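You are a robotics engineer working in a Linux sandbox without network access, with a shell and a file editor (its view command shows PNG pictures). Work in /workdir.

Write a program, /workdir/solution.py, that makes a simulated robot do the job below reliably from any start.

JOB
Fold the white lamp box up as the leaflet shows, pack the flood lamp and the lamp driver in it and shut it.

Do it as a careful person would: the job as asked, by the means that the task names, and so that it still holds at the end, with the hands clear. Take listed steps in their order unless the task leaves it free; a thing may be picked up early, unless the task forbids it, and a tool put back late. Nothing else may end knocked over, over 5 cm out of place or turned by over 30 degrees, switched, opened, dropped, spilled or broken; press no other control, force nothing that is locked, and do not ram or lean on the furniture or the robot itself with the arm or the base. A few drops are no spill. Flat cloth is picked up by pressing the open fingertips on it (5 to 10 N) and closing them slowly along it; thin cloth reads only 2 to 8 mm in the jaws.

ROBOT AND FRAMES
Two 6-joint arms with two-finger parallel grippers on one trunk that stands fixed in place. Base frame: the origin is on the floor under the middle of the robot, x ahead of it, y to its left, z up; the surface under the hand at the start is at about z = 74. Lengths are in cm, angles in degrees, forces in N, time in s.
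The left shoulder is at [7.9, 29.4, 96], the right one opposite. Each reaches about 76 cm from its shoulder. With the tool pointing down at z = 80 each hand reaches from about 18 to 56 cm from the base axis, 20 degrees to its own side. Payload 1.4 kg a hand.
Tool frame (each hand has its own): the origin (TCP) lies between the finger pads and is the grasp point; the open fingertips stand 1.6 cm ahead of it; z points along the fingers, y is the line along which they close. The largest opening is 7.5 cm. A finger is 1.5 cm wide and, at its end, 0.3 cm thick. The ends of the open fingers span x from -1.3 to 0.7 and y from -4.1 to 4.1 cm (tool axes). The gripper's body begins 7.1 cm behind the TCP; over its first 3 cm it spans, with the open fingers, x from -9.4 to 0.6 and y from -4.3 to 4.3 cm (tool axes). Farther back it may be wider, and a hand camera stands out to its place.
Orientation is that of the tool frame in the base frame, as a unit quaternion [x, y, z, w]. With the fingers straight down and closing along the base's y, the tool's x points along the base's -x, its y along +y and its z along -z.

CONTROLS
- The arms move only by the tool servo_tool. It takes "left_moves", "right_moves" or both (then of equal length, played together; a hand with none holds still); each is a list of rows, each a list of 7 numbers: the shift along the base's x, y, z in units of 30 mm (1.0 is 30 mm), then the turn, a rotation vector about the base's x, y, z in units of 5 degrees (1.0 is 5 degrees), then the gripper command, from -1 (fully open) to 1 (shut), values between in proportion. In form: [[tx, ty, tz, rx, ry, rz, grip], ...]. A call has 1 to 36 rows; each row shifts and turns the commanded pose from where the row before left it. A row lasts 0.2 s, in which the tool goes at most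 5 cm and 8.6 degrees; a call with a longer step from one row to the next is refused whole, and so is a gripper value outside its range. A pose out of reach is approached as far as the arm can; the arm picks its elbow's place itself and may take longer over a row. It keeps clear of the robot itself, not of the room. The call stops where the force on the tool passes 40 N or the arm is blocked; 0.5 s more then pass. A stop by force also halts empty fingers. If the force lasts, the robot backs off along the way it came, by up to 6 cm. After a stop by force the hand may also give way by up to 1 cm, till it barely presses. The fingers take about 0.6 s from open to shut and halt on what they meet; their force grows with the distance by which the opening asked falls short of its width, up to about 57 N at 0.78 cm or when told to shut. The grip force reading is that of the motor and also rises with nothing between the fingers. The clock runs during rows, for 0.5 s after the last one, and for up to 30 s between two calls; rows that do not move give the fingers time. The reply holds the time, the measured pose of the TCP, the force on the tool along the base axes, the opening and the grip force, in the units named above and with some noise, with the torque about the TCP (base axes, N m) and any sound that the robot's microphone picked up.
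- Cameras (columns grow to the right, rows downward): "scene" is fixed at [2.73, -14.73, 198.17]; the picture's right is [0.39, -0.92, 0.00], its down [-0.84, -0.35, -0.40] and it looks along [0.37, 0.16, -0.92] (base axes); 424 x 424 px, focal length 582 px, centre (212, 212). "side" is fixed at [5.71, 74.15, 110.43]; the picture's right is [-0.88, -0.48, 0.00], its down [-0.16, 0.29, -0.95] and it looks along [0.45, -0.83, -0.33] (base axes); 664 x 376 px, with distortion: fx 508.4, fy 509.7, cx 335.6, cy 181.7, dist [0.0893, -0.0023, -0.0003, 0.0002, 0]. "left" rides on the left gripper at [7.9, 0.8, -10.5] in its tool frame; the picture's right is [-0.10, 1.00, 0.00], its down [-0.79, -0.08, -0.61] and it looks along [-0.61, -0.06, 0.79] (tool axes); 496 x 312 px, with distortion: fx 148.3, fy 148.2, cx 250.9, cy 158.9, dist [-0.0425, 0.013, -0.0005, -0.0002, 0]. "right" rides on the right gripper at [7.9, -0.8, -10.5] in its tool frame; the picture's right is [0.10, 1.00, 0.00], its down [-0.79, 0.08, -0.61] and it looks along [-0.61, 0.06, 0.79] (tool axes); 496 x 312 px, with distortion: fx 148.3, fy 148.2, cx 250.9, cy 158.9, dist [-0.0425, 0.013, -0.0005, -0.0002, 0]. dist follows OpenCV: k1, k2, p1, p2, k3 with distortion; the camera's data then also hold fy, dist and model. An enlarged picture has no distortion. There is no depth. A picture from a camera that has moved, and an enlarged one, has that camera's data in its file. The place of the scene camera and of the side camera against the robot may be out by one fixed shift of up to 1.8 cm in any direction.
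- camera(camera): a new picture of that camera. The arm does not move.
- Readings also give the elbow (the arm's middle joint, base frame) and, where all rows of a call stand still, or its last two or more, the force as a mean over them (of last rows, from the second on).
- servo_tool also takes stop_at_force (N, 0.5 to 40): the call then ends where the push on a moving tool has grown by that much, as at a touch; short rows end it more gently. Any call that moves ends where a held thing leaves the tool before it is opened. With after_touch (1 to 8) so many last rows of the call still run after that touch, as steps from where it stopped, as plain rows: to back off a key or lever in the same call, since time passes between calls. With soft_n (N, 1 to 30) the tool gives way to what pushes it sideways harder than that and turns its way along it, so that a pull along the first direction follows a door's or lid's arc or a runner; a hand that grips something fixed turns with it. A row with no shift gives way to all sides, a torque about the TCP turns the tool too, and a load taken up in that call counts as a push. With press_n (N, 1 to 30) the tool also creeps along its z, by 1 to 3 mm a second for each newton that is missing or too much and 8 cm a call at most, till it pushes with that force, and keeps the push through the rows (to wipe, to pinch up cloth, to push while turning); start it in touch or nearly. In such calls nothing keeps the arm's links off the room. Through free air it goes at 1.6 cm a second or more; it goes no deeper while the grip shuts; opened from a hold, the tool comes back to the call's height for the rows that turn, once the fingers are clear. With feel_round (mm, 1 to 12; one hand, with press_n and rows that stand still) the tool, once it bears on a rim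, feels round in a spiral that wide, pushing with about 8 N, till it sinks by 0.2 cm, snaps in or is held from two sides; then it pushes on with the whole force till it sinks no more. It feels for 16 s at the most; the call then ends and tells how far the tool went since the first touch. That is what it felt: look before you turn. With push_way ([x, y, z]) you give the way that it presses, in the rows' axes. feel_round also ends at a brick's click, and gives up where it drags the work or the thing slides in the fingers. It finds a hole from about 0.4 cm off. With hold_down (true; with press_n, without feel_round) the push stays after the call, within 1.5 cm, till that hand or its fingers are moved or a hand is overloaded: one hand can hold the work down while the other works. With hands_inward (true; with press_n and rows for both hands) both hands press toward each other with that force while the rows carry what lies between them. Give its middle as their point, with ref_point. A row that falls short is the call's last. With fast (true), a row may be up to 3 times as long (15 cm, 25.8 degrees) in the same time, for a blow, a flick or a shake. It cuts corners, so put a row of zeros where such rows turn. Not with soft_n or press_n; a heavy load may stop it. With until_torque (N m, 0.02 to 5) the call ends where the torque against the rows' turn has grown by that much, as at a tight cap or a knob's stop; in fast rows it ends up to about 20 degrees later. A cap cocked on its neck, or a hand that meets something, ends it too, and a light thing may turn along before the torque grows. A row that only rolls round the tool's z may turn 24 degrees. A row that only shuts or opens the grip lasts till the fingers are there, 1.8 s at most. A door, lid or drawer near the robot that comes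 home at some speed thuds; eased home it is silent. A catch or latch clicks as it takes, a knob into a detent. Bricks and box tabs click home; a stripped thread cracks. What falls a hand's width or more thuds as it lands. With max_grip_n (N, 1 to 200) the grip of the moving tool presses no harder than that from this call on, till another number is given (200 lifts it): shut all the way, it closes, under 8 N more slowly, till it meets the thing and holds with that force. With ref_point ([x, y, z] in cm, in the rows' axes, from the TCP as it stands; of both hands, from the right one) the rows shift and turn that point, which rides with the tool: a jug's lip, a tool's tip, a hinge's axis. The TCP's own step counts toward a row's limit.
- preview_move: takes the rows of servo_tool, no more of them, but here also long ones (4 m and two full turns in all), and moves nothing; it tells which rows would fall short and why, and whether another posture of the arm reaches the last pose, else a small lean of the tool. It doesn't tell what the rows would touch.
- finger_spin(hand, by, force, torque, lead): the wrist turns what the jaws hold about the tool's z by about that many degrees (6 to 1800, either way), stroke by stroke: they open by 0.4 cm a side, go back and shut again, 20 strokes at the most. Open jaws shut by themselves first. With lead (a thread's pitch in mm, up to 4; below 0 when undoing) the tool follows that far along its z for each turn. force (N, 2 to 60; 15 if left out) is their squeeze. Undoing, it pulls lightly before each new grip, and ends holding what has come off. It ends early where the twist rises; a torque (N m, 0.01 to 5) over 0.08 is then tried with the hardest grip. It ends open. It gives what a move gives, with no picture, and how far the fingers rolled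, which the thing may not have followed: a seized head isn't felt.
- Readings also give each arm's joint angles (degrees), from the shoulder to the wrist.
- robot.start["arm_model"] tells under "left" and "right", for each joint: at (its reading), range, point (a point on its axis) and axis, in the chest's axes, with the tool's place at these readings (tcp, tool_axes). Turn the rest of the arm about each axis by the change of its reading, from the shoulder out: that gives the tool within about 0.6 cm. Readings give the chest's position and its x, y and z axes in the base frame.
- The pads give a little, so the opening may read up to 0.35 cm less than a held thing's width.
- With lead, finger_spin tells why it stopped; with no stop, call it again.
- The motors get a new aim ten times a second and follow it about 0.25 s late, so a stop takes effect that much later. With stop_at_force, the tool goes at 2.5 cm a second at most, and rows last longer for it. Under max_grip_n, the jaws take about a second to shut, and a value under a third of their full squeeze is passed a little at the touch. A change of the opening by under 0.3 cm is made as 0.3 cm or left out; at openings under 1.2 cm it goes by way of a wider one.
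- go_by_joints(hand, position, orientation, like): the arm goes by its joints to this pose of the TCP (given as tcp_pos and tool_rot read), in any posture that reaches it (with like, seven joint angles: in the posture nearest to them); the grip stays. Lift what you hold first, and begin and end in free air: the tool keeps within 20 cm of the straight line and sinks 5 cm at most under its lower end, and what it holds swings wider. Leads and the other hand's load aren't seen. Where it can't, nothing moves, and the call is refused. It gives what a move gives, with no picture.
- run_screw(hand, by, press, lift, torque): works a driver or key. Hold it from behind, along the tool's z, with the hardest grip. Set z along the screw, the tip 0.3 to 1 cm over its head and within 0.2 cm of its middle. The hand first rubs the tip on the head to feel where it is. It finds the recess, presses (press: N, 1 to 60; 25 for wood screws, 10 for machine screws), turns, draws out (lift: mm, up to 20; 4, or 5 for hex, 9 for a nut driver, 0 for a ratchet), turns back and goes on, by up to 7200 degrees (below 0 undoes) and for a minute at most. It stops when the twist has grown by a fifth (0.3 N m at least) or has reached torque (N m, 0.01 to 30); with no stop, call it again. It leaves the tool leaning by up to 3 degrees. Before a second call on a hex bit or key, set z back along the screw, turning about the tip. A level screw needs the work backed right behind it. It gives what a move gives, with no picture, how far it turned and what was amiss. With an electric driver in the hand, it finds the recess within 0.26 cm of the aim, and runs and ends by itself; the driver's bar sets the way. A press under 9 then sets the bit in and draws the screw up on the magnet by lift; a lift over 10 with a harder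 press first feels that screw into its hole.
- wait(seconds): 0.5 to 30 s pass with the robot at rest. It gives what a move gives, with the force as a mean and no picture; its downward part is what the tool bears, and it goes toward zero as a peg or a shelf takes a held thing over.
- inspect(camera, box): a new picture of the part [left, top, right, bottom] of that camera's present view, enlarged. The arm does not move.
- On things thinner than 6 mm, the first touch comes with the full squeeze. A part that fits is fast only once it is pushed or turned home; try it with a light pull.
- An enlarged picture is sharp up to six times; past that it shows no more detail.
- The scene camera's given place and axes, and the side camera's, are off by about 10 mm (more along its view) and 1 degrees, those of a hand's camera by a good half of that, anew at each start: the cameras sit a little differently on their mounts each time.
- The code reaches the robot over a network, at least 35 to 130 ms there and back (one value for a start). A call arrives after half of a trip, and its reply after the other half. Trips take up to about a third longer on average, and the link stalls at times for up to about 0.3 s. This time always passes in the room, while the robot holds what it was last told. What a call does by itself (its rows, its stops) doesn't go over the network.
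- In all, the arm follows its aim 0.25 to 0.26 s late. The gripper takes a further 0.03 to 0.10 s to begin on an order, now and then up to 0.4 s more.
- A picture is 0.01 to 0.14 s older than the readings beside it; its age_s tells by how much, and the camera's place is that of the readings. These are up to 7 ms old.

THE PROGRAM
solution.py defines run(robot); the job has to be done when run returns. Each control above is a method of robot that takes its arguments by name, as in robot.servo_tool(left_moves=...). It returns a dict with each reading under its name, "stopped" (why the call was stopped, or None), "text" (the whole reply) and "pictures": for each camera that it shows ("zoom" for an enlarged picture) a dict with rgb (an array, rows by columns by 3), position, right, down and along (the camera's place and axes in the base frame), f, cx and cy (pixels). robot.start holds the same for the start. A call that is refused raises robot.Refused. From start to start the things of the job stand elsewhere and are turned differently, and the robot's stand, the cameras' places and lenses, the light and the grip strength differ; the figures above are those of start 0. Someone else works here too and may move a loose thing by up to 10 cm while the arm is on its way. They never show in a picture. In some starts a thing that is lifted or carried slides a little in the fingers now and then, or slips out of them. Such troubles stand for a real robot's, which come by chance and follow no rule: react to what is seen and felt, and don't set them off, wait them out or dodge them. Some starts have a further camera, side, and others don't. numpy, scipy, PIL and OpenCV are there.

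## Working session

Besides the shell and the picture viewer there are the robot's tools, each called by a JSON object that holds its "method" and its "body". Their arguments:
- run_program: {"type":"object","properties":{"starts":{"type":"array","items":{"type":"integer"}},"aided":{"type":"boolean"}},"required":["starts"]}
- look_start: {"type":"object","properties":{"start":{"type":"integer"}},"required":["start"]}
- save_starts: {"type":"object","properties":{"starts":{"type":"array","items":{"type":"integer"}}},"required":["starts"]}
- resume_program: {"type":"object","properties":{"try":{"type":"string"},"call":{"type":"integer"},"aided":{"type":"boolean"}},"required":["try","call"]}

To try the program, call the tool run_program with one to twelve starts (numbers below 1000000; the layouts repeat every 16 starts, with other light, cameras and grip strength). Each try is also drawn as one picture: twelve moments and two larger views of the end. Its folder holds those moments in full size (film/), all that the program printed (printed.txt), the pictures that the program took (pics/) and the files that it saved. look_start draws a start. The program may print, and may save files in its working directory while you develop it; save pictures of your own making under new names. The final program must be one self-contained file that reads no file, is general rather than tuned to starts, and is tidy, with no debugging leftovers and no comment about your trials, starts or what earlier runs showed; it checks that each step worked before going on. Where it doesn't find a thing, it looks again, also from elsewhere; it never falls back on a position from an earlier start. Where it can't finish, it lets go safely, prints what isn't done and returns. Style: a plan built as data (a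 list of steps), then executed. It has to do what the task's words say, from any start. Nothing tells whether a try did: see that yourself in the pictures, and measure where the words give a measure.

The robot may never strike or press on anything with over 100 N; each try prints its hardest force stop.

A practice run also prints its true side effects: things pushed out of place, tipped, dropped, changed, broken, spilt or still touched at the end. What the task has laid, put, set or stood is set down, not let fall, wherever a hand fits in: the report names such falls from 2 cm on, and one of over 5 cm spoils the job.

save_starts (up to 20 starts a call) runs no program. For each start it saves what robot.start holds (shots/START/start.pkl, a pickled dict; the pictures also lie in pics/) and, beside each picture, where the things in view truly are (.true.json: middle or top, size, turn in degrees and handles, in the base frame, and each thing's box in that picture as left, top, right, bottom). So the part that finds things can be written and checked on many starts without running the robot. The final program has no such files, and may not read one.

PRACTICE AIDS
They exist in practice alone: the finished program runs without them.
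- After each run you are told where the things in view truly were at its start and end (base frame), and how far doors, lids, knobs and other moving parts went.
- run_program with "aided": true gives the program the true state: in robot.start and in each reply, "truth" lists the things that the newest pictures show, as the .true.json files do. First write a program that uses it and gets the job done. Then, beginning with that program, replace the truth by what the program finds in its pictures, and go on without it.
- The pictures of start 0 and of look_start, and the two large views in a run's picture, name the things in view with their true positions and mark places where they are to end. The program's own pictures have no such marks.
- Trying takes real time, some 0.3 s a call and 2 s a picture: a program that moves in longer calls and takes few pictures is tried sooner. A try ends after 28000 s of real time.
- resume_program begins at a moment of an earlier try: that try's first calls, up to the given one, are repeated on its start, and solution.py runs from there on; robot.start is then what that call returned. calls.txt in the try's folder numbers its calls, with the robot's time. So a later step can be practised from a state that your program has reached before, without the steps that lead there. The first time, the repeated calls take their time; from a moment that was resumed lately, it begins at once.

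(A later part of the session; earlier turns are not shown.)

View /workdir/pics/m.png

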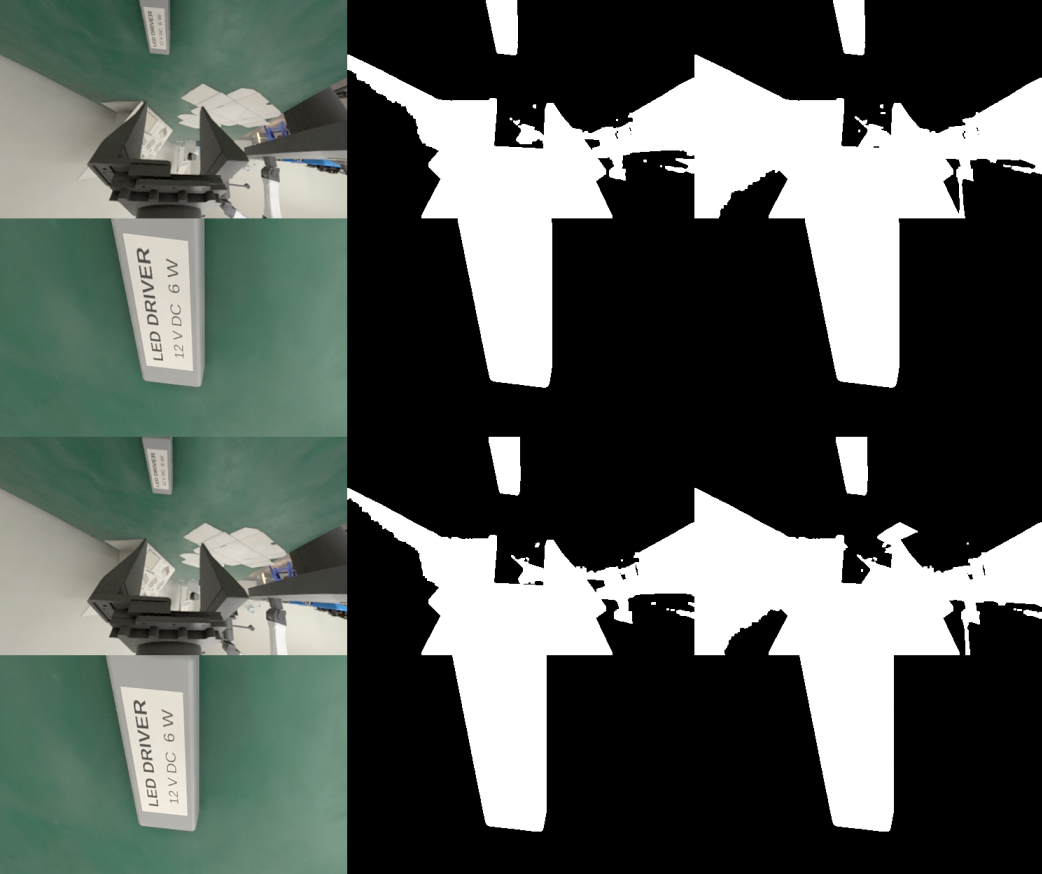

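{"method": "run_program", "body": {"starts": [64,67,69,74,75,76,79,77,65,71,78,66], "aided": true}}

```text
start 64: the program ran to its end; ended at 627 s after 318 calls; force stops 1, the hardest at 40 N; side effects: none; picture: runs/051_start64/film.png
truly, at the start (base frame, cm): white lamp box middle [44.1, 5.0, 74.1], turned -27.0 degrees; flood lamp middle [42.2, 34.8, 75.2], turned 115.0 degrees; white lamp box inside top [44.3, 5.4, 74.2], turned -27.0 degrees; lamp driver middle [49.5, -24.1, 74.9], turned 42.0 degrees; white lamp box left front ear middle [31.1, 2.6, 74.1], turned to -0.0 degrees (shut 90.0, open 0.0); white lamp box front wall middle [40.4, -2.3, 74.1], turned to 0.0 degrees (shut 90.0, open 0.0); white lamp box left back ear middle [38.3, 16.9, 74.1], turned to 0.0 degrees (shut 90.0, open 0.0); white lamp box left outer wall middle [33.7, 10.3, 74.1], turned to -0.0 degrees (shut 90.0, open 0.0); white lamp box left wall top middle [30.7, 11.8, 74.1], turned to -0.0 degrees (shut 90.0, open 0.0); white lamp box left lid wing middle [42.5, 24.2, 74.1], turned to 0.0 degrees (shut 90.0, open 0.0); white lamp box left inner wall middle [27.8, 13.2, 74.1], turned to -0.0 degrees (shut 90.0, open 0.0); white lamp box right front ear middle [50.0, -6.9, 74.1], turned to -0.0 degrees (shut 90.0, open 0.0); white lamp box back wall middle [47.8, 12.4, 74.1], turned to -0.0 degrees (shut 90.0, open 0.0); white lamp box lid middle [51.4, 19.6, 74.1], turned to -0.0 degrees (shut 90.0, open 0.0); white lamp box tuck flap middle [54.9, 26.5, 74.1], turned to -0.0 degrees (shut 90.0, open 0.0); white lamp box right outer wall middle [54.6, -0.2, 74.1], turned to -0.0 degrees (shut 90.0, open 0.0)
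truly, at the end (base frame, cm): white lamp box middle [39.1, 0.3, 74.1], turned -92.0 degrees; flood lamp middle [38.7, 2.5, 75.4], turned 176.0 degrees; white lamp box inside top [39.5, 0.3, 74.2], turned -92.0 degrees; lamp driver middle [38.5, -3.2, 75.1], turned -1.0 degrees; white lamp box left wall top middle [39.4, 8.7, 80.3], turned to 90.7 degrees (shut 90.0, open 0.0); white lamp box right wall top middle [38.7, -8.0, 80.3], turned to 89.5 degrees (shut 90.0, open 0.0); white lamp box left front ear middle [36.5, 8.8, 77.1], turned to 89.5 degrees (shut 90.0, open 0.0); white lamp box left outer wall middle [39.4, 8.9, 77.2], turned to 89.6 degrees (shut 90.0, open 0.0); white lamp box left lid wing middle [39.4, 8.1, 77.8], turned to 89.3 degrees (shut 90.0, open 0.0); white lamp box left inner wall middle [39.4, 8.4, 77.3], turned to 88.6 degrees (shut 90.0, open 0.0); white lamp box right front ear middle [35.8, -7.9, 77.1], turned to 89.4 degrees (shut 90.0, open 0.0); white lamp box right outer wall middle [38.7, -8.3, 77.2], turned to 89.6 degrees (shut 90.0, open 0.0); white lamp box right lid wing middle [38.8, -7.4, 77.8], turned to 89.8 degrees (shut 90.0, open 0.0); white lamp box right inner wall middle [38.8, -7.7, 77.3], turned to 89.8 degrees (shut 90.0, open 0.0); white lamp box left back ear middle [42.2, 8.6, 77.0], turned to 89.5 degrees (shut 90.0, open 0.0); white lamp box right back ear middle [41.5, -8.1, 77.0], turned to 89.5 degrees (shut 90.0, open 0.0)
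truly, parts that move: white lamp box left front ear turns from 90 (shut) to 0 (open) degrees: -0 at the start, -27.5 to 172 on the way, 89.5 at the end; white lamp box front wall turns from 90 (shut) to 0 (open) degrees: 0 at the start, 0 to 152.8 on the way, 89.2 at the end; white lamp box left back ear turns from 90 (shut) to 0 (open) degrees: 0 at the start, -33.7 to 162.3 on the way, 89.5 at the end; white lamp box left outer wall turns from 90 (shut) to 0 (open) degrees: -0 at the start, -0 to 90.4 on the way, 89.6 at the end; white lamp box left wall top turns from 90 (shut) to 0 (open) degrees: -0 at the start, -0.4 to 98.2 on the way, 90.7 at the end; white lamp box left lid wing turns from 90 (shut) to 0 (open) degrees: 0 at the start, 0 to 163.8 on the way, 89.3 at the end; white lamp box left inner wall turns from 90 (shut) to 0 (open) degrees: -0 at the start, -0 to 107.3 on the way, 88.6 at the end; white lamp box right front ear turns from 90 (shut) to 0 (open) degrees: -0 at the start, -27.5 to 168.8 on the way, 89.4 at the end

start 67: the program ran to its end; ended at 195 s after 103 calls; force stops 0; side effects: none; picture: runs/051_start67/film.png
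truly, at the start (base frame, cm): white lamp box middle [31.5, 3.3, 74.1], turned -66.0 degrees; flood lamp middle [40.8, 31.5, 75.2], turned 168.0 degrees; white lamp box inside top [31.8, 3.5, 74.2], turned -66.0 degrees; lamp driver middle [44.3, -39.6, 74.9], turned -80.0 degrees; white lamp box left outer wall middle [26.7, 14.0, 74.1], turned to -0.0 degrees (shut 90.0, open 0.0); white lamp box left back ear middle [34.4, 16.3, 74.1], turned to 0.0 degrees (shut 90.0, open 0.0); white lamp box left wall top middle [25.3, 17.0, 74.1], turned to -0.0 degrees (shut 90.0, open 0.0); white lamp box back wall middle [39.0, 6.7, 74.1], turned to -0.0 degrees (shut 90.0, open 0.0); white lamp box left front ear middle [19.8, 9.7, 74.1], turned to -0.0 degrees (shut 90.0, open 0.0); white lamp box left inner wall middle [24.0, 20.0, 74.1], turned to -0.0 degrees (shut 90.0, open 0.0); white lamp box front wall middle [24.0, 0.0, 74.1], turned to 0.0 degrees (shut 90.0, open 0.0); white lamp box left lid wing middle [42.2, 19.2, 74.1], turned to 0.0 degrees (shut 90.0, open 0.0); white lamp box right front ear middle [28.5, -9.6, 74.1], turned to -0.0 degrees (shut 90.0, open 0.0); white lamp box right outer wall middle [36.3, -7.3, 74.1], turned to -0.0 degrees (shut 90.0, open 0.0); white lamp box right wall top middle [37.6, -10.4, 74.1], turned to -0.0 degrees (shut 90.0, open 0.0); white lamp box lid middle [46.3, 10.0, 74.1], turned to -0.0 degrees (shut 90.0, open 0.0)
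truly, at the end (base frame, cm): white lamp box middle [32.1, -6.8, 74.1], turned -13.0 degrees; flood lamp middle [39.3, 33.2, 75.2], turned -180.0 degrees; white lamp box inside top [32.2, -6.5, 74.2], turned -13.0 degrees; lamp driver middle [44.3, -39.6, 74.9], turned -80.0 degrees; white lamp box tuck flap middle [32.1, -6.8, 92.4], turned to 1.7 degrees (shut 90.0, open 0.0); white lamp box front wall middle [30.3, -14.7, 75.0], turned to 16.7 degrees (shut 90.0, open 0.0); white lamp box right front ear middle [40.6, -17.0, 74.9], turned to 0.1 degrees (shut 90.0, open 0.0); white lamp box lid middle [32.6, -4.7, 84.9], turned to 0.6 degrees (shut 90.0, open 0.0); white lamp box right lid wing middle [42.4, -7.1, 85.0], turned to 0.2 degrees (shut 90.0, open 0.0); white lamp box left front ear middle [20.0, -12.1, 75.0], turned to 1.0 degrees (shut 90.0, open 0.0); white lamp box left lid wing middle [22.8, -2.4, 85.0], turned to 0.1 degrees (shut 90.0, open 0.0); white lamp box right outer wall middle [43.5, -9.5, 74.1], turned to -0.0 degrees (shut 90.0, open 0.0); white lamp box back wall middle [33.1, -2.7, 77.1], turned to 104.9 degrees (shut 90.0, open 0.0); white lamp box right wall top middle [46.8, -10.3, 74.1], turned to 0.3 degrees (shut 90.0, open 0.0); white lamp box right back ear middle [43.2, -3.5, 77.3], turned to -42.5 degrees (shut 90.0, open 0.0); white lamp box left back ear middle [23.8, 1.1, 77.3], turned to -42.6 degrees (shut 90.0, open 0.0)
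truly, parts that move: white lamp box left outer wall turns from 90 (shut) to 0 (open) degrees: -0 at the start, -0 to 0.6 on the way, 0 at the end; white lamp box left back ear turns from 90 (shut) to 0 (open) degrees: 0 at the start, -75.7 to 0.1 on the way, -42.6 at the end; white lamp box left wall top turns from 90 (shut) to 0 (open) degrees: -0 at the start, -0 to -0 on the way, -0 at the end; white lamp box back wall turns from 90 (shut) to 0 (open) degrees: -0 at the start, -0.1 to 166.8 on the way, 104.9 at the end; white lamp box left front ear turns from 90 (shut) to 0 (open) degrees: -0 at the start, -0 to 1.1 on the way, 1 at the end; white lamp box left inner wall turns from 90 (shut) to 0 (open) degrees: -0 at the start, -0 to -0 on the way, -0 at the end; white lamp box front wall turns from 90 (shut) to 0 (open) degrees: 0 at the start, 0 to 17.1 on the way, 16.7 at the end; white lamp box left lid wing turns from 90 (shut) to 0 (open) degrees: 0 at the start, 0 to 0.1 on the way, 0.1 at the end

start 69: the program ran to its end; ended at 658 s after 341 calls; force stops 0; side effects: none; picture: runs/051_start69/film.png
truly, at the start (base frame, cm): white lamp box middle [37.8, -17.8, 74.1], turned -47.0 degrees; flood lamp middle [41.4, 29.4, 75.2], turned 81.0 degrees; white lamp box inside top [38.1, -17.5, 74.2], turned -47.0 degrees; lamp driver middle [54.8, -50.3, 74.9], turned -106.0 degrees; white lamp box right front ear middle [39.1, -31.0, 74.1], turned to -0.0 degrees (shut 90.0, open 0.0); white lamp box front wall middle [31.8, -23.4, 74.1], turned to 0.0 degrees (shut 90.0, open 0.0); white lamp box right outer wall middle [45.8, -26.4, 74.1], turned to -0.0 degrees (shut 90.0, open 0.0); white lamp box right wall top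 middle [48.0, -28.8, 74.1], turned to -0.0 degrees (shut 90.0, open 0.0); white lamp box right inner wall middle [50.3, -31.2, 74.1], turned to -0.0 degrees (shut 90.0, open 0.0); red lead middle [32.9, 56.9, 74.3]; red plug middle [42.2, 54.6, 74.6], turned -90.0 degrees; white lamp box left front ear middle [24.7, -15.5, 74.1], turned to -0.0 degrees (shut 90.0, open 0.0); red plug middle [42.2, 59.3, 74.6], turned -90.0 degrees; white lamp box right back ear middle [50.9, -20.1, 74.1], turned to 0.0 degrees (shut 90.0, open 0.0); white lamp box back wall middle [43.8, -12.2, 74.1], turned to -0.0 degrees (shut 90.0, open 0.0); white lamp box left outer wall middle [29.9, -9.2, 74.1], turned to -0.0 degrees (shut 90.0, open 0.0)
truly, at the end (base frame, cm): white lamp box middle [38.3, 0.6, 74.1], turned -88.0 degrees; flood lamp middle [37.2, 3.3, 75.4], turned 92.0 degrees; white lamp box inside top [38.7, 0.7, 74.2], turned -88.0 degrees; lamp driver middle [37.5, -3.0, 75.1], turned -177.0 degrees; white lamp box left wall top middle [38.0, 9.0, 80.3], turned to 95.3 degrees (shut 90.0, open 0.0); white lamp box left outer wall middle [38.0, 9.2, 77.2], turned to 89.6 degrees (shut 90.0, open 0.0); white lamp box left lid wing middle [38.0, 8.4, 77.8], turned to 90.1 degrees (shut 90.0, open 0.0); white lamp box left inner wall middle [38.0, 8.7, 77.2], turned to 84.0 degrees (shut 90.0, open 0.0); white lamp box right wall top middle [38.6, -7.7, 80.3], turned to 90.5 degrees (shut 90.0, open 0.0); white lamp box left back ear middle [40.8, 9.1, 77.0], turned to 89.5 degrees (shut 90.0, open 0.0); white lamp box right front ear middle [35.7, -7.8, 77.1], turned to 89.5 degrees (shut 90.0, open 0.0); white lamp box right outer wall middle [38.6, -7.9, 77.2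], turned to 89.6 degrees (shut 90.0, open 0.0); white lamp box right lid wing middle [38.6, -7.1, 77.8], turned to 89.1 degrees (shut 90.0, open 0.0); white lamp box right inner wall middle [38.6, -7.4, 77.3], turned to 88.8 degrees (shut 90.0, open 0.0); white lamp box right back ear middle [41.4, -7.6, 77.0], turned to 89.5 degrees (shut 90.0, open 0.0); white lamp box lid middle [38.3, 0.6, 80.1], turned to 91.5 degrees (shut 90.0, open 0.0)
truly, parts that move: white lamp box right front ear turns from 90 (shut) to 0 (open) degrees: -0 at the start, -26.9 to 163.6 on the way, 89.5 at the end; white lamp box front wall turns from 90 (shut) to 0 (open) degrees: 0 at the start, 0 to 152.1 on the way, 89.4 at the end; white lamp box right outer wall turns from 90 (shut) to 0 (open) degrees: -0 at the start, -0 to 90.5 on the way, 89.6 at the end; white lamp box right wall top turns from 90 (shut) to 0 (open) degrees: -0 at the start, -0.2 to 92.2 on the way, 90.5 at the end; white lamp box right inner wall turns from 90 (shut) to 0 (open) degrees: -0 at the start, -0.1 to 106.8 on the way, 88.8 at the end; white lamp box left front ear turns from 90 (shut) to 0 (open) degrees: -0 at the start, -26.9 to 168.8 on the way, 89.5 at the end; white lamp box right back ear turns from 90 (shut) to 0 (open) degrees: 0 at the start, -27.5 to 150.3 on the way, 89.5 at the end; white lamp box back wall turns from 90 (shut) to 0 (open) degrees: -0 at the start, -0.1 to 152.7 on the way, 90.9 at the end

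start 74: the program ran to its end; ended at 334 s after 162 calls; force stops 0; side effects: sales box is still touched; picture: runs/051_start74/film.png
truly, at the start (base frame, cm): white lamp box middle [24.9, -7.2, 74.1], turned -111.0 degrees; flood lamp middle [37.7, 33.8, 75.2], turned 85.0 degrees; white lamp box inside top [25.3, -7.3, 74.2], turned -111.0 degrees; lamp driver middle [44.5, -26.8, 74.9], turned 81.0 degrees; white lamp box right lid wing middle [36.5, -22.5, 74.1], turned to 0.0 degrees (shut 90.0, open 0.0); white lamp box lid middle [40.1, -13.1, 74.1], turned to -0.0 degrees (shut 90.0, open 0.0); white lamp box right back ear middle [28.5, -20.0, 74.1], turned to 0.0 degrees (shut 90.0, open 0.0); white lamp box back wall middle [32.5, -10.2, 74.1], turned to -0.0 degrees (shut 90.0, open 0.0); red plug middle [32.2, 59.6, 74.6], turned -90.0 degrees; white lamp box tuck flap middle [47.3, -15.9, 74.1], turned to -0.0 degrees (shut 90.0, open 0.0); red plug middle [32.2, 64.3, 74.6], turned -90.0 degrees; white lamp box right outer wall middle [20.6, -18.1, 74.1], turned to -0.0 degrees (shut 90.0, open 0.0); white lamp box right wall top middle [19.4, -21.2, 74.1], turned to -0.0 degrees (shut 90.0, open 0.0); white lamp box left lid wing middle [43.8, -3.7, 74.1], turned to 0.0 degrees (shut 90.0, open 0.0); red lead middle [22.9, 61.9, 74.3]; white lamp box left back ear middle [36.2, -0.2, 74.1], turned to 0.0 degrees (shut 90.0, open 0.0)
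truly, at the end (base frame, cm): white lamp box middle [41.6, -0.8, 74.1], turned -88.0 degrees; flood lamp middle [37.7, 33.8, 75.2], turned 85.0 degrees; white lamp box inside top [42.0, -0.7, 74.2], turned -88.0 degrees; lamp driver middle [42.3, -32.6, 74.9], turned 1.0 degrees; white lamp box left front ear middle [38.4, 7.4, 77.0], turned to 91.9 degrees (shut 90.0, open 0.0); white lamp box front wall middle [36.5, -0.9, 77.2], turned to 89.8 degrees (shut 90.0, open 0.0); white lamp box left back ear middle [45.5, 7.7, 77.7], turned to 91.1 degrees (shut 90.0, open 0.0); white lamp box left outer wall middle [41.2, 10.9, 74.1], turned to 0.0 degrees (shut 90.0, open 0.0); white lamp box back wall middle [47.9, -0.5, 77.0], turned to 66.6 degrees (shut 90.0, open 0.0); white lamp box left wall top middle [41.1, 14.3, 74.1], turned to 0.0 degrees (shut 90.0, open 0.0); white lamp box right front ear middle [39.0, -9.1, 77.0], turned to 91.4 degrees (shut 90.0, open 0.0); white lamp box left inner wall middle [40.9, 17.5, 74.1], turned to -0.0 degrees (shut 90.0, open 0.0); white lamp box lid middle [51.1, -0.4, 84.4], turned to -0.0 degrees (shut 90.0, open 0.0); white lamp box right back ear middle [46.1, -9.2, 77.7], turned to 84.3 degrees (shut 90.0, open 0.0); white lamp box left lid wing middle [50.8, 9.6, 84.4], turned to 0.2 degrees (shut 90.0, open 0.0); white lamp box right inner wall middle [42.2, -19.0, 74.1], turned to 0.0 degrees (shut 90.0, open 0.0)
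truly, parts that move: white lamp box right lid wing turns from 90 (shut) to 0 (open) degrees: 0 at the start, 0 to 0.1 on the way, 0.1 at the end; white lamp box lid turns from 90 (shut) to 0 (open) degrees: -0 at the start, -3 to 2.8 on the way, -0 at the end; white lamp box right back ear turns from 90 (shut) to 0 (open) degrees: 0 at the start, -27.5 to 148.3 on the way, 84.3 at the end; white lamp box back wall turns from 90 (shut) to 0 (open) degrees: -0 at the start, -0 to 152.9 on the way, 66.6 at the end; white lamp box tuck flap turns from 90 (shut) to 0 (open) degrees: -0 at the start, -0 to 69.3 on the way, 3.2 at the end; white lamp box right outer wall turns from 90 (shut) to 0 (open) degrees: -0 at the start, -0 to 1 on the way, 0 at the end; white lamp box right wall top turns from 90 (shut) to 0 (open) degrees: -0 at the start, -0 to 0.1 on the way, 0.1 at the end; white lamp box left lid wing turns from 90 (shut) to 0 (open) degrees: 0 at the start, 0 to 0.2 on the way, 0.2 at the end

start 75: the program ran to its end; ended at 591 s after 316 calls; force stops 0; side effects: none; picture: runs/051_start75/film.png
truly, at the start (base frame, cm): white lamp box middle [35.3, 7.6, 74.1], turned -58.0 degrees; flood lamp middle [22.6, 35.9, 75.2], turned 154.0 degrees; white lamp box inside top [35.6, 7.9, 74.2], turned -58.0 degrees; lamp driver middle [29.7, -20.9, 74.9], turned -42.0 degrees; white lamp box left inner wall middle [25.5, 23.1, 74.1], turned to -0.0 degrees (shut 90.0, open 0.0); white lamp box left wall top middle [27.2, 20.3, 74.1], turned to -0.0 degrees (shut 90.0, open 0.0); white lamp box right front ear middle [34.2, -5.6, 74.1], turned to -0.0 degrees (shut 90.0, open 0.0); white lamp box left back ear middle [36.4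, 20.9, 74.1], turned to 0.0 degrees (shut 90.0, open 0.0); white lamp box left outer wall middle [29.0, 17.5, 74.1], turned to -0.0 degrees (shut 90.0, open 0.0); white lamp box front wall middle [28.4, 3.3, 74.1], turned to 0.0 degrees (shut 90.0, open 0.0); white lamp box left lid wing middle [43.7, 24.9, 74.1], turned to 0.0 degrees (shut 90.0, open 0.0); white lamp box right outer wall middle [41.6, -2.2, 74.1], turned to -0.0 degrees (shut 90.0, open 0.0); white lamp box left front ear middle [22.9, 12.3, 74.1], turned to -0.0 degrees (shut 90.0, open 0.0); white lamp box right wall top middle [43.4, -5.0, 74.1], turned to -0.0 degrees (shut 90.0, open 0.0); white lamp box back wall middle [42.2, 12.0, 74.1], turned to -0.0 degrees (shut 90.0, open 0.0); white lamp box right inner wall middle [45.1, -7.8, 74.1], turned to -0.0 degrees (shut 90.0, open 0.0)
truly, at the end (base frame, cm): white lamp box middle [40.8, 1.0, 74.1], turned -93.0 degrees; flood lamp middle [40.8, 3.8, 75.4], turned 176.0 degrees; white lamp box inside top [41.2, 1.0, 74.2], turned -93.0 degrees; lamp driver middle [40.2, -2.6, 75.1], turned -3.0 degrees; white lamp box left wall top middle [41.2, 9.4, 80.3], turned to 89.6 degrees (shut 90.0, open 0.0); white lamp box left front ear middle [38.3, 9.6, 77.1], turned to 89.5 degrees (shut 90.0, open 0.0); white lamp box left outer wall middle [41.3, 9.6, 77.2], turned to 89.6 degrees (shut 90.0, open 0.0); white lamp box left lid wing middle [41.2, 8.8, 77.8], turned to 89.1 degrees (shut 90.0, open 0.0); white lamp box left inner wall middle [41.2, 9.1, 77.3], turned to 89.7 degrees (shut 90.0, open 0.0); white lamp box right wall top middle [40.3, -7.3, 80.3], turned to 91.6 degrees (shut 90.0, open 0.0); white lamp box left back ear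 middle [44.0, 9.2, 77.0], turned to 89.5 degrees (shut 90.0, open 0.0); white lamp box right front ear middle [37.4, -7.1, 77.1], turned to 89.5 degrees (shut 90.0, open 0.0); white lamp box right outer wall middle [40.3, -7.5, 77.2], turned to 89.6 degrees (shut 90.0, open 0.0); white lamp box right lid wing middle [40.3, -6.7, 77.8], turned to 89.1 degrees (shut 90.0, open 0.0); white lamp box right inner wall middle [40.3, -7.0, 77.3], turned to 87.7 degrees (shut 90.0, open 0.0); white lamp box right back ear middle [43.1, -7.5, 77.0], turned to 89.5 degrees (shut 90.0, open 0.0)
truly, parts that move: white lamp box left inner wall turns from 90 (shut) to 0 (open) degrees: -0 at the start, -0 to 102.4 on the way, 89.7 at the end; white lamp box left wall top turns from 90 (shut) to 0 (open) degrees: -0 at the start, -0.1 to 100.4 on the way, 89.6 at the end; white lamp box right front ear turns from 90 (shut) to 0 (open) degrees: -0 at the start, -15.5 to 161.8 on the way, 89.5 at the end; white lamp box left back ear turns from 90 (shut) to 0 (open) degrees: 0 at the start, -27.5 to 168.4 on the way, 89.5 at the end; white lamp box left outer wall turns from 90 (shut) to 0 (open) degrees: -0 at the start, -0 to 90.5 on the way, 89.6 at the end; white lamp box front wall turns from 90 (shut) to 0 (open) degrees: 0 at the start, 0 to 148.5 on the way, 89.2 at the end; white lamp box left lid wing turns from 90 (shut) to 0 (open) degrees: 0 at the start, 0 to 162.3 on the way, 89.1 at the end; white lamp box right outer wall turns from 90 (shut) to 0 (open) degrees: -0 at the start, -0.1 to 90.4 on the way, 89.6 at the end

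start 76: the program ran to its end; ended at 47 s after 51 calls; force stops 0; side effects: none; picture: runs/051_start76/film.png
truly, at the start (base frame, cm): white lamp box middle [27.2, -3.7, 74.1], turned -135.0 degrees; flood lamp middle [20.9, 25.4, 75.2], turned -16.0 degrees; white lamp box inside top [27.5, -4.0, 74.2], turned -135.0 degrees; lamp driver middle [24.5, -43.1, 74.9], turned 148.0 degrees; white lamp box front wall middle [21.4, 2.0, 74.1], turned to 0.0 degrees (shut 90.0, open 0.0); white lamp box left front ear middle [28.9, 9.5, 74.1], turned to -0.0 degrees (shut 90.0, open 0.0); white lamp box left outer wall middle [35.4, 4.6, 74.1], turned to -0.0 degrees (shut 90.0, open 0.0); white lamp box left wall top middle [37.8, 7.0, 74.1], turned to -0.0 degrees (shut 90.0, open 0.0); white lamp box back wall middle [33.1, -9.5, 74.1], turned to -0.0 degrees (shut 90.0, open 0.0); white lamp box left back ear middle [40.4, -1.8, 74.1], turned to 0.0 degrees (shut 90.0, open 0.0); white lamp box left inner wall middle [40.1, 9.3, 74.1], turned to -0.0 degrees (shut 90.0, open 0.0); white lamp box right back ear middle [25.5, -16.9, 74.1], turned to 0.0 degrees (shut 90.0, open 0.0); white lamp box right front ear middle [14.1, -5.6, 74.1], turned to -0.0 degrees (shut 90.0, open 0.0); white lamp box right lid wing middle [31.8, -22.3, 74.1], turned to 0.0 degrees (shut 90.0, open 0.0); white lamp box right outer wall middle [19.0, -12.0, 74.1], turned to -0.0 degrees (shut 90.0, open 0.0); white lamp box lid middle [38.8, -15.1, 74.1], turned to -0.0 degrees (shut 90.0, open 0.0)
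truly, at the end (base frame, cm): white lamp box middle [27.2, -3.7, 74.1], turned -135.0 degrees; flood lamp middle [20.9, 25.4, 75.2], turned -16.0 degrees; white lamp box inside top [27.5, -4.0, 74.2], turned -135.0 degrees; lamp driver middle [42.2, -33.8, 74.9], turned -179.0 degrees; white lamp box right lid wing middle [31.8, -22.3, 74.1], turned to 0.0 degrees (shut 90.0, open 0.0); white lamp box left front ear middle [28.9, 9.5, 74.1], turned to -0.0 degrees (shut 90.0, open 0.0); white lamp box right back ear middle [25.5, -16.9, 74.1], turned to 0.0 degrees (shut 90.0, open 0.0); white lamp box lid middle [38.8, -15.1, 74.1], turned to -0.0 degrees (shut 90.0, open 0.0); white lamp box tuck flap middle [44.3, -20.6, 74.1], turned to -0.0 degrees (shut 90.0, open 0.0); white lamp box back wall middle [33.1, -9.5, 74.1], turned to -0.0 degrees (shut 90.0, open 0.0); white lamp box front wall middle [21.4, 2.0, 74.1], turned to 0.0 degrees (shut 90.0, open 0.0); white lamp box right outer wall middle [19.0, -12.0, 74.1], turned to -0.0 degrees (shut 90.0, open 0.0); white lamp box right wall top middle [16.7, -14.4, 74.1], turned to -0.0 degrees (shut 90.0, open 0.0); white lamp box right inner wall middle [14.4, -16.7, 74.1], turned to -0.0 degrees (shut 90.0, open 0.0); white lamp box left wall top middle [37.8, 7.0, 74.1], turned to -0.0 degrees (shut 90.0, open 0.0); white lamp box left inner wall middle [40.1, 9.3, 74.1], turned to -0.0 degrees (shut 90.0, open 0.0)
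truly, parts that move: white lamp box front wall turns from 90 (shut) to 0 (open) degrees: 0 at the start, 0 to 0 on the way, 0 at the end; white lamp box left front ear turns from 90 (shut) to 0 (open) degrees: -0 at the start, -0 to -0 on the way, -0 at the end; white lamp box left outer wall turns from 90 (shut) to 0 (open) degrees: -0 at the start, -0 to -0 on the way, -0 at the end; white lamp box left wall top turns from 90 (shut) to 0 (open) degrees: -0 at the start, -0 to -0 on the way, -0 at the end; white lamp box back wall turns from 90 (shut) to 0 (open) degrees: -0 at the start, -0 to -0 on the way, -0 at the end; white lamp box left back ear turns from 90 (shut) to 0 (open) degrees: 0 at the start, 0 to 0 on the way, 0 at the end; white lamp box left inner wall turns from 90 (shut) to 0 (open) degrees: -0 at the start, -0 to -0 on the way, -0 at the end; white lamp box right back ear turns from 90 (shut) to 0 (open) degrees: 0 at the start, 0 to 0 on the way, 0 at the end

start 79: the program ran to its end; ended at 565 s after 287 calls; force stops 0; side effects: none; picture: runs/051_start79/film.png
truly, at the start (base frame, cm): white lamp box middle [36.9, -1.8, 74.1], turned -116.0 degrees; flood lamp middle [42.6, 28.4, 75.2], turned -130.0 degrees; white lamp box inside top [37.3, -1.9, 74.2], turned -116.0 degrees; lamp driver middle [55.9, -32.1, 74.9], turned -120.0 degrees; white lamp box left front ear middle [34.5, 11.3, 74.1], turned to -0.0 degrees (shut 90.0, open 0.0); white lamp box front wall middle [29.6, 1.9, 74.1], turned to 0.0 degrees (shut 90.0, open 0.0); white lamp box left outer wall middle [42.2, 8.7, 74.1], turned to -0.0 degrees (shut 90.0, open 0.0); white lamp box left wall top middle [43.6, 11.7, 74.1], turned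 to -0.0 degrees (shut 90.0, open 0.0); white lamp box left inner wall middle [45.1, 14.6, 74.1], turned to -0.0 degrees (shut 90.0, open 0.0); white lamp box left back ear middle [48.8, 4.1, 74.1], turned to 0.0 degrees (shut 90.0, open 0.0); white lamp box right front ear middle [25.0, -7.7, 74.1], turned to -0.0 degrees (shut 90.0, open 0.0); white lamp box back wall middle [44.3, -5.4, 74.1], turned to -0.0 degrees (shut 90.0, open 0.0); white lamp box right outer wall middle [31.7, -12.2, 74.1], turned to -0.0 degrees (shut 90.0, open 0.0); white lamp box right wall top middle [30.2, -15.2, 74.1], turned to -0.0 degrees (shut 90.0, open 0.0); white lamp box right back ear middle [39.4, -14.8, 74.1], turned to 0.0 degrees (shut 90.0, open 0.0); white lamp box left lid wing middle [56.1, 0.0, 74.1], turned to 0.0 degrees (shut 90.0, open 0.0)
truly, at the end (base frame, cm): white lamp box middle [38.4, -0.5, 74.1], turned -88.0 degrees; flood lamp middle [37.8, 1.6, 75.4], turned -90.0 degrees; white lamp box inside top [38.8, -0.5, 74.2], turned -88.0 degrees; lamp driver middle [38.5, -4.5, 75.1], turned -177.0 degrees; white lamp box left wall top middle [38.1, 7.8, 80.3], turned to 90.3 degrees (shut 90.0, open 0.0); white lamp box right wall top middle [38.7, -8.9, 80.3], turned to 94.1 degrees (shut 90.0, open 0.0); white lamp box right front ear middle [35.8, -9.0, 77.1], turned to 89.5 degrees (shut 90.0, open 0.0); white lamp box left front ear middle [35.2, 7.7, 77.1], turned to 89.5 degrees (shut 90.0, open 0.0); white lamp box left outer wall middle [38.1, 8.1, 77.2], turned to 89.6 degrees (shut 90.0, open 0.0); white lamp box right outer wall middle [38.7, -9.1, 77.2], turned to 89.6 degrees (shut 90.0, open 0.0); white lamp box left lid wing middle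 [38.1, 7.2, 77.8], turned to 89.1 degrees (shut 90.0, open 0.0); white lamp box right lid wing middle [38.7, -8.3, 77.8], turned to 89.1 degrees (shut 90.0, open 0.0); white lamp box left inner wall middle [38.1, 7.5, 77.3], turned to 89.0 degrees (shut 90.0, open 0.0); white lamp box right inner wall middle [38.7, -8.6, 77.2], turned to 85.2 degrees (shut 90.0, open 0.0); white lamp box left back ear middle [40.9, 7.9, 77.0], turned to 89.5 degrees (shut 90.0, open 0.0); white lamp box right back ear middle [41.5, -8.8, 77.0], turned to 89.5 degrees (shut 90.0, open 0.0)
truly, parts that move: white lamp box left front ear turns from 90 (shut) to 0 (open) degrees: -0 at the start, -27.5 to 172 on the way, 89.5 at the end; white lamp box front wall turns from 90 (shut) to 0 (open) degrees: 0 at the start, 0 to 153.2 on the way, 89.4 at the end; white lamp box left outer wall turns from 90 (shut) to 0 (open) degrees: -0 at the start, -0 to 90.5 on the way, 89.6 at the end; white lamp box left wall top turns from 90 (shut) to 0 (open) degrees: -0 at the start, -0.1 to 100.1 on the way, 90.3 at the end; white lamp box left inner wall turns from 90 (shut) to 0 (open) degrees: -0 at the start, -0 to 98.9 on the way, 89 at the end; white lamp box left back ear turns from 90 (shut) to 0 (open) degrees: 0 at the start, -30.6 to 168.8 on the way, 89.5 at the end; white lamp box right front ear turns from 90 (shut) to 0 (open) degrees: -0 at the start, -27.5 to 164.1 on the way, 89.5 at the end; white lamp box back wall turns from 90 (shut) to 0 (open) degrees: -0 at the start, -0 to 153.7 on the way, 91 at the end

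start 77: the program ran to its end; ended at 620 s after 314 calls; force stops 1, the hardest at 40 N; side effects: none; picture: runs/051_start77/film.png
truly, at the start (base frame, cm): white lamp box middle [43.1, -17.1, 74.1], turned -166.0 degrees; flood lamp middle [36.1, 21.7, 75.2], turned 57.0 degrees; white lamp box inside top [43.2, -17.5, 74.2], turned -166.0 degrees; lamp driver middle [56.2, -45.1, 74.9], turned -107.0 degrees; white lamp box right back ear middle [34.8, -27.4, 74.1], turned to 0.0 degrees (shut 90.0, open 0.0); white lamp box right outer wall middle [31.8, -19.9, 74.1], turned to -0.0 degrees (shut 90.0, open 0.0); white lamp box right lid wing middle [37.3, -35.4, 74.1], turned to 0.0 degrees (shut 90.0, open 0.0); white lamp box right wall top middle [28.6, -20.7, 74.1], turned to -0.0 degrees (shut 90.0, open 0.0); white lamp box back wall middle [45.1, -25.1, 74.1], turned to -0.0 degrees (shut 90.0, open 0.0); white lamp box right inner wall middle [25.4, -21.5, 74.1], turned to -0.0 degrees (shut 90.0, open 0.0); white lamp box lid middle [47.1, -32.9, 74.1], turned to -0.0 degrees (shut 90.0, open 0.0); white lamp box right front ear middle [30.9, -11.8, 74.1], turned to -0.0 degrees (shut 90.0, open 0.0); white lamp box front wall middle [41.2, -9.2, 74.1], turned to 0.0 degrees (shut 90.0, open 0.0); white lamp box tuck flap middle [48.9, -40.4, 74.1], turned to -0.0 degrees (shut 90.0, open 0.0); white lamp box left back ear middle [55.3, -22.3, 74.1], turned to 0.0 degrees (shut 90.0, open 0.0); white lamp box left lid wing middle [56.8, -30.6, 74.1], turned to 0.0 degrees (shut 90.0, open 0.0)
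truly, at the end (base frame, cm): white lamp box middle [41.9, -1.5, 74.1], turned -88.0 degrees; flood lamp middle [40.6, 0.7, 75.4], turned 92.0 degrees; white lamp box inside top [42.3, -1.5, 74.2], turned -88.0 degrees; lamp driver middle [41.3, -5.1, 75.1], turned -177.0 degrees; white lamp box right wall top middle [42.2, -9.9, 80.3], turned to 93.4 degrees (shut 90.0, open 0.0); white lamp box right front ear middle [39.3, -10.0, 77.1], turned to 89.5 degrees (shut 90.0, open 0.0); white lamp box left wall top middle [41.6, 6.9, 80.3], turned to 92.4 degrees (shut 90.0, open 0.0); white lamp box right outer wall middle [42.2, -10.1, 77.2], turned to 89.6 degrees (shut 90.0, open 0.0); white lamp box right lid wing middle [42.2, -9.3, 77.8], turned to 89.6 degrees (shut 90.0, open 0.0); white lamp box right inner wall middle [42.2, -9.6, 77.2], turned to 86.0 degrees (shut 90.0, open 0.0); white lamp box left front ear middle [38.7, 6.7, 77.1], turned to 89.5 degrees (shut 90.0, open 0.0); white lamp box left outer wall middle [41.6, 7.1, 77.2], turned to 89.6 degrees (shut 90.0, open 0.0); white lamp box right back ear middle [45.0, -9.7, 77.0], turned to 89.5 degrees (shut 90.0, open 0.0); white lamp box left lid wing middle [41.6, 6.2, 77.8], turned to 90.7 degrees (shut 90.0, open 0.0); white lamp box left inner wall middle [41.6, 6.6, 77.3], turned to 86.9 degrees (shut 90.0, open 0.0); white lamp box left back ear middle [44.4, 7.0, 77.0], turned to 89.5 degrees (shut 90.0, open 0.0)
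truly, parts that move: white lamp box right back ear turns from 90 (shut) to 0 (open) degrees: 0 at the start, -35.8 to 157 on the way, 89.5 at the end; white lamp box right outer wall turns from 90 (shut) to 0 (open) degrees: -0 at the start, -0 to 90.5 on the way, 89.6 at the end; white lamp box right lid wing turns from 90 (shut) to 0 (open) degrees: 0 at the start, -0.2 to 163.5 on the way, 89.6 at the end; white lamp box right wall top turns from 90 (shut) to 0 (open) degrees: -0 at the start, -0.5 to 99.8 on the way, 93.4 at the end; white lamp box back wall turns from 90 (shut) to 0 (open) degrees: -0 at the start, -0 to 155 on the way, 91.2 at the end; white lamp box right inner wall turns from 90 (shut) to 0 (open) degrees: -0 at the start, -0 to 106.5 on the way, 86 at the end; white lamp box lid turns from 90 (shut) to 0 (open) degrees: -0 at the start, -4 to 91.2 on the way, 91.2 at the end; white lamp box right front ear turns from 90 (shut) to 0 (open) degrees: -0 at the start, -26 to 165.7 on the way, 89.5 at the end

start 65: the program ran to its end; ended at 583 s after 303 calls; force stops 1, the hardest at 40 N; side effects: none; picture: runs/051_start65/film.png
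truly, at the start (base frame, cm): white lamp box middle [42.6, -12.1, 74.1], turned -43.0 degrees; flood lamp middle [54.2, 28.6, 75.2], turned 172.0 degrees; white lamp box inside top [42.9, -11.8, 74.2], turned -43.0 degrees; lamp driver middle [54.9, -35.1, 74.9], turned -62.0 degrees; white lamp box front wall middle [37.0, -18.1, 74.1], turned to 0.0 degrees (shut 90.0, open 0.0); white lamp box right front ear middle [44.8, -25.2, 74.1], turned to -0.0 degrees (shut 90.0, open 0.0); white lamp box left front ear middle [29.4, -10.7, 74.1], turned to -0.0 degrees (shut 90.0, open 0.0); white lamp box right outer wall middle [51.1, -20.2, 74.1], turned to -0.0 degrees (shut 90.0, open 0.0); white lamp box right wall top middle [53.6, -22.5, 74.1], turned to -0.0 degrees (shut 90.0, open 0.0); white lamp box left outer wall middle [34.1, -4.1, 74.1], turned to -0.0 degrees (shut 90.0, open 0.0); white lamp box back wall middle [48.3, -6.2, 74.1], turned to -0.0 degrees (shut 90.0, open 0.0); white lamp box right inner wall middle [55.9, -24.7, 74.1], turned to -0.0 degrees (shut 90.0, open 0.0); white lamp box left wall top middle [31.7, -1.8, 74.1], turned to -0.0 degrees (shut 90.0, open 0.0); white lamp box right back ear middle [55.8, -13.6, 74.1], turned to 0.0 degrees (shut 90.0, open 0.0); white lamp box left back ear middle [40.5, 1.0, 74.1], turned to 0.0 degrees (shut 90.0, open 0.0); white lamp box left inner wall middle [29.4, 0.4, 74.1], turned to -0.0 degrees (shut 90.0, open 0.0)
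truly, at the end (base frame, cm): white lamp box middle [38.1, 1.7, 74.1], turned -90.0 degrees; flood lamp middle [37.4, 3.9, 75.4], turned 178.0 degrees; white lamp box inside top [38.5, 1.6, 74.2], turned -90.0 degrees; lamp driver middle [37.3, -2.0, 75.1], turned -1.0 degrees; white lamp box left wall top middle [38.1, 10.0, 80.3], turned to 93.2 degrees (shut 90.0, open 0.0); white lamp box left front ear middle [35.2, 10.0, 77.1], turned to 89.5 degrees (shut 90.0, open 0.0); white lamp box left outer wall middle [38.2, 10.3, 77.2], turned to 89.6 degrees (shut 90.0, open 0.0); white lamp box left lid wing middle [38.2, 9.4, 77.8], turned to 89.1 degrees (shut 90.0, open 0.0); white lamp box right wall top middle [38.0, -6.7, 80.3], turned to 94.1 degrees (shut 90.0, open 0.0); white lamp box left inner wall middle [38.1, 9.7, 77.2], turned to 86.1 degrees (shut 90.0, open 0.0); white lamp box left back ear middle [41.0, 10.0, 77.0], turned to 89.5 degrees (shut 90.0, open 0.0); white lamp box right front ear middle [35.1, -6.7, 77.1], turned to 89.5 degrees (shut 90.0, open 0.0); white lamp box right outer wall middle [38.0, -7.0, 77.2], turned to 89.6 degrees (shut 90.0, open 0.0); white lamp box right lid wing middle [38.0, -6.1, 77.8], turned to 89.1 degrees (shut 90.0, open 0.0); white lamp box right inner wall middle [38.0, -6.4, 77.2], turned to 85.2 degrees (shut 90.0, open 0.0); white lamp box right back ear middle [40.8, -6.7, 77.0], turned to 89.5 degrees (shut 90.0, open 0.0)
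truly, parts that move: white lamp box front wall turns from 90 (shut) to 0 (open) degrees: 0 at the start, 0 to 153.4 on the way, 89.2 at the end; white lamp box right front ear turns from 90 (shut) to 0 (open) degrees: -0 at the start, -28 to 167.5 on the way, 89.5 at the end; white lamp box left front ear turns from 90 (shut) to 0 (open) degrees: -0 at the start, -28 to 172 on the way, 89.5 at the end; white lamp box right outer wall turns from 90 (shut) to 0 (open) degrees: -0 at the start, -0 to 90.7 on the way, 89.6 at the end; white lamp box right wall top turns from 90 (shut) to 0 (open) degrees: -0 at the start, -0.1 to 96.1 on the way, 94.1 at the end; white lamp box left outer wall turns from 90 (shut) to 0 (open) degrees: -0 at the start, -0 to 90.4 on the way, 89.6 at the end; white lamp box back wall turns from 90 (shut) to 0 (open) degrees: -0 at the start, -0 to 153.4 on the way, 91.2 at the end; white lamp box right inner wall turns from 90 (shut) to 0 (open) degrees: -0 at the start, -0 to 107.4 on the way, 85.2 at the end

start 71: the program ran to its end; ended at 132 s after 89 calls; force stops 2, the hardest at 40 N; side effects: none; picture: runs/051_start71/film.png
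truly, at the start (base frame, cm): white lamp box middle [43.9, 7.1, 74.1], turned 126.0 degrees; flood lamp middle [33.9, 31.2, 75.2], turned -24.0 degrees; white lamp box inside top [43.6, 6.9, 74.2], turned 126.0 degrees; lamp driver middle [35.1, -21.2, 74.9], turned -27.0 degrees; white lamp box left lid wing middle [36.5, -10.6, 74.1], turned to 0.0 degrees (shut 90.0, open 0.0); white lamp box lid middle [30.7, -2.4, 74.1], turned to -0.0 degrees (shut 90.0, open 0.0); white lamp box tuck flap middle [24.4, -6.9, 74.1], turned to -0.0 degrees (shut 90.0, open 0.0); white lamp box left back ear middle [43.6, -6.1, 74.1], turned to 0.0 degrees (shut 90.0, open 0.0); white lamp box back wall middle [37.3, 2.3, 74.1], turned to -0.0 degrees (shut 90.0, open 0.0); white lamp box right lid wing middle [24.8, 5.7, 74.1], turned to 0.0 degrees (shut 90.0, open 0.0); white lamp box right inner wall middle [33.2, 22.0, 74.1], turned to -0.0 degrees (shut 90.0, open 0.0); white lamp box right wall top middle [35.1, 19.3, 74.1], turned to -0.0 degrees (shut 90.0, open 0.0); white lamp box right outer wall middle [37.1, 16.6, 74.1], turned to -0.0 degrees (shut 90.0, open 0.0); white lamp box right back ear middle [31.2, 11.0, 74.1], turned to 0.0 degrees (shut 90.0, open 0.0); white lamp box left outer wall middle [50.8, -2.4, 74.1], turned to -0.0 degrees (shut 90.0, open 0.0); white lamp box left wall top middle [52.7, -5.1, 74.1], turned to -0.0 degrees (shut 90.0, open 0.0)
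truly, at the end (base frame, cm): white lamp box middle [34.1, 4.2, 74.6], turned 174.0 degrees; flood lamp middle [42.5, 31.8, 75.2], turned 0.0 degrees; white lamp box inside top [34.1, 3.8, 74.7], turned 174.0 degrees; lamp driver middle [41.2, -34.0, 74.9], turned 0.0 degrees; white lamp box tuck flap middle [31.5, -19.2, 75.7], turned to 34.7 degrees (shut 90.0, open 0.0); white lamp box front wall middle [35.0, 12.3, 75.4], turned to 0.5 degrees (shut 90.0, open 0.0); white lamp box right front ear middle [24.5, 13.3, 75.4], turned to 0.6 degrees (shut 90.0, open 0.0); white lamp box lid middle [32.3, -12.0, 74.2], turned to -1.6 degrees (shut 90.0, open 0.0); white lamp box left front ear middle [45.5, 11.0, 75.4], turned to 0.6 degrees (shut 90.0, open 0.0); white lamp box left lid wing middle [42.3, -13.2, 74.2], turned to 0.2 degrees (shut 90.0, open 0.0); white lamp box right lid wing middle [22.3, -10.9, 74.2], turned to 0.2 degrees (shut 90.0, open 0.0); white lamp box right outer wall middle [22.5, 5.5, 74.6], turned to 0.1 degrees (shut 90.0, open 0.0); white lamp box back wall middle [33.2, -3.9, 74.2], turned to 6.6 degrees (shut 90.0, open 0.0); white lamp box right wall top middle [19.2, 5.9, 74.6], turned to -0.1 degrees (shut 90.0, open 0.0); white lamp box left outer wall middle [45.7, 2.9, 74.6], turned to 0.3 degrees (shut 90.0, open 0.0); white lamp box left back ear middle [43.7, -4.9, 74.2], turned to 0.6 degrees (shut 90.0, open 0.0)
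truly, parts that move: white lamp box left lid wing turns from 90 (shut) to 0 (open) degrees: 0 at the start, -0.5 to 0.2 on the way, 0.2 at the end; white lamp box lid turns from 90 (shut) to 0 (open) degrees: -0 at the start, -1.8 to 1.5 on the way, -1.6 at the end; white lamp box tuck flap turns from 90 (shut) to 0 (open) degrees: -0 at the start, -0.3 to 75.3 on the way, 34.7 at the end; white lamp box left back ear turns from 90 (shut) to 0 (open) degrees: 0 at the start, 0 to 0.7 on the way, 0.6 at the end; white lamp box back wall turns from 90 (shut) to 0 (open) degrees: -0 at the start, -0 to 6.6 on the way, 6.6 at the end; white lamp box right lid wing turns from 90 (shut) to 0 (open) degrees: 0 at the start, 0 to 0.2 on the way, 0.2 at the end; white lamp box right inner wall turns from 90 (shut) to 0 (open) degrees: -0 at the start, -0 to -0 on the way, 0 at the end; white lamp box right wall top turns from 90 (shut) to 0 (open) degrees: -0 at the start, -0.1 to -0 on the way, -0.1 at the end

start 78: the program ran to its end; ended at 638 s after 336 calls; force stops 1, the hardest at 40 N; side effects: none; picture: runs/051_start78/film.png
truly, at the start (base frame, cm): white lamp box middle [36.7, -0.6, 74.1], turned -124.0 degrees; flood lamp middle [47.8, 21.9, 75.2], turned 70.0 degrees; white lamp box inside top [37.0, -0.8, 74.2], turned -124.0 degrees; lamp driver middle [35.5, -28.2, 74.9], turned 165.0 degrees; white lamp box right outer wall middle [30.2, -10.3, 74.1], turned to -0.0 degrees (shut 90.0, open 0.0); white lamp box right wall top middle [28.3, -13.1, 74.1], turned to -0.0 degrees (shut 90.0, open 0.0); white lamp box right inner wall middle [26.5, -15.8, 74.1], turned to -0.0 degrees (shut 90.0, open 0.0); white lamp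 box right back ear middle [37.5, -13.9, 74.1], turned to 0.0 degrees (shut 90.0, open 0.0); white lamp box right front ear middle [24.1, -4.9, 74.1], turned to -0.0 degrees (shut 90.0, open 0.0); white lamp box back wall middle [43.5, -5.2, 74.1], turned to -0.0 degrees (shut 90.0, open 0.0); white lamp box right lid wing middle [44.7, -18.1, 74.1], turned to 0.0 degrees (shut 90.0, open 0.0); red plug middle [42.2, 64.6, 74.6], turned -90.0 degrees; red lead middle [32.9, 66.9, 74.3]; white lamp box front wall middle [29.9, 3.9, 74.1], turned to 0.0 degrees (shut 90.0, open 0.0); white lamp box lid middle [50.2, -9.7, 74.1], turned to -0.0 degrees (shut 90.0, open 0.0); red plug middle [42.2, 69.3, 74.6], turned -90.0 degrees
truly, at the end (base frame, cm): white lamp box middle [39.6, -0.6, 74.1], turned -91.0 degrees; flood lamp middle [39.2, 2.0, 75.4], turned 89.0 degrees; white lamp box inside top [40.0, -0.7, 74.2], turned -91.0 degrees; lamp driver middle [39.1, -4.3, 75.1], turned 179.0 degrees; white lamp box left wall top middle [39.8, 7.7, 80.3], turned to 94.3 degrees (shut 90.0, open 0.0); white lamp box right wall top middle [39.4, -9.0, 80.3], turned to 93.8 degrees (shut 90.0, open 0.0); white lamp box left front ear middle [36.9, 7.8, 77.1], turned to 89.5 degrees (shut 90.0, open 0.0); white lamp box left outer wall middle [39.8, 8.0, 77.2], turned to 89.6 degrees (shut 90.0, open 0.0); white lamp box left lid wing middle [39.8, 7.1, 77.8], turned to 90.9 degrees (shut 90.0, open 0.0); white lamp box left inner wall middle [39.8, 7.4, 77.2], turned to 85.0 degrees (shut 90.0, open 0.0); white lamp box right outer wall middle [39.4, -9.2, 77.2], turned to 89.6 degrees (shut 90.0, open 0.0); white lamp box right lid wing middle [39.5, -8.4, 77.8], turned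 to 89.6 degrees (shut 90.0, open 0.0); white lamp box right inner wall middle [39.4, -8.7, 77.2], turned to 85.5 degrees (shut 90.0, open 0.0); white lamp box left back ear middle [42.6, 7.7, 77.0], turned to 89.5 degrees (shut 90.0, open 0.0); white lamp box right back ear middle [42.2, -9.1, 77.0], turned to 89.5 degrees (shut 90.0, open 0.0); white lamp box lid middle [39.6, -0.6, 80.1], turned to 91.3 degrees (shut 90.0, open 0.0)
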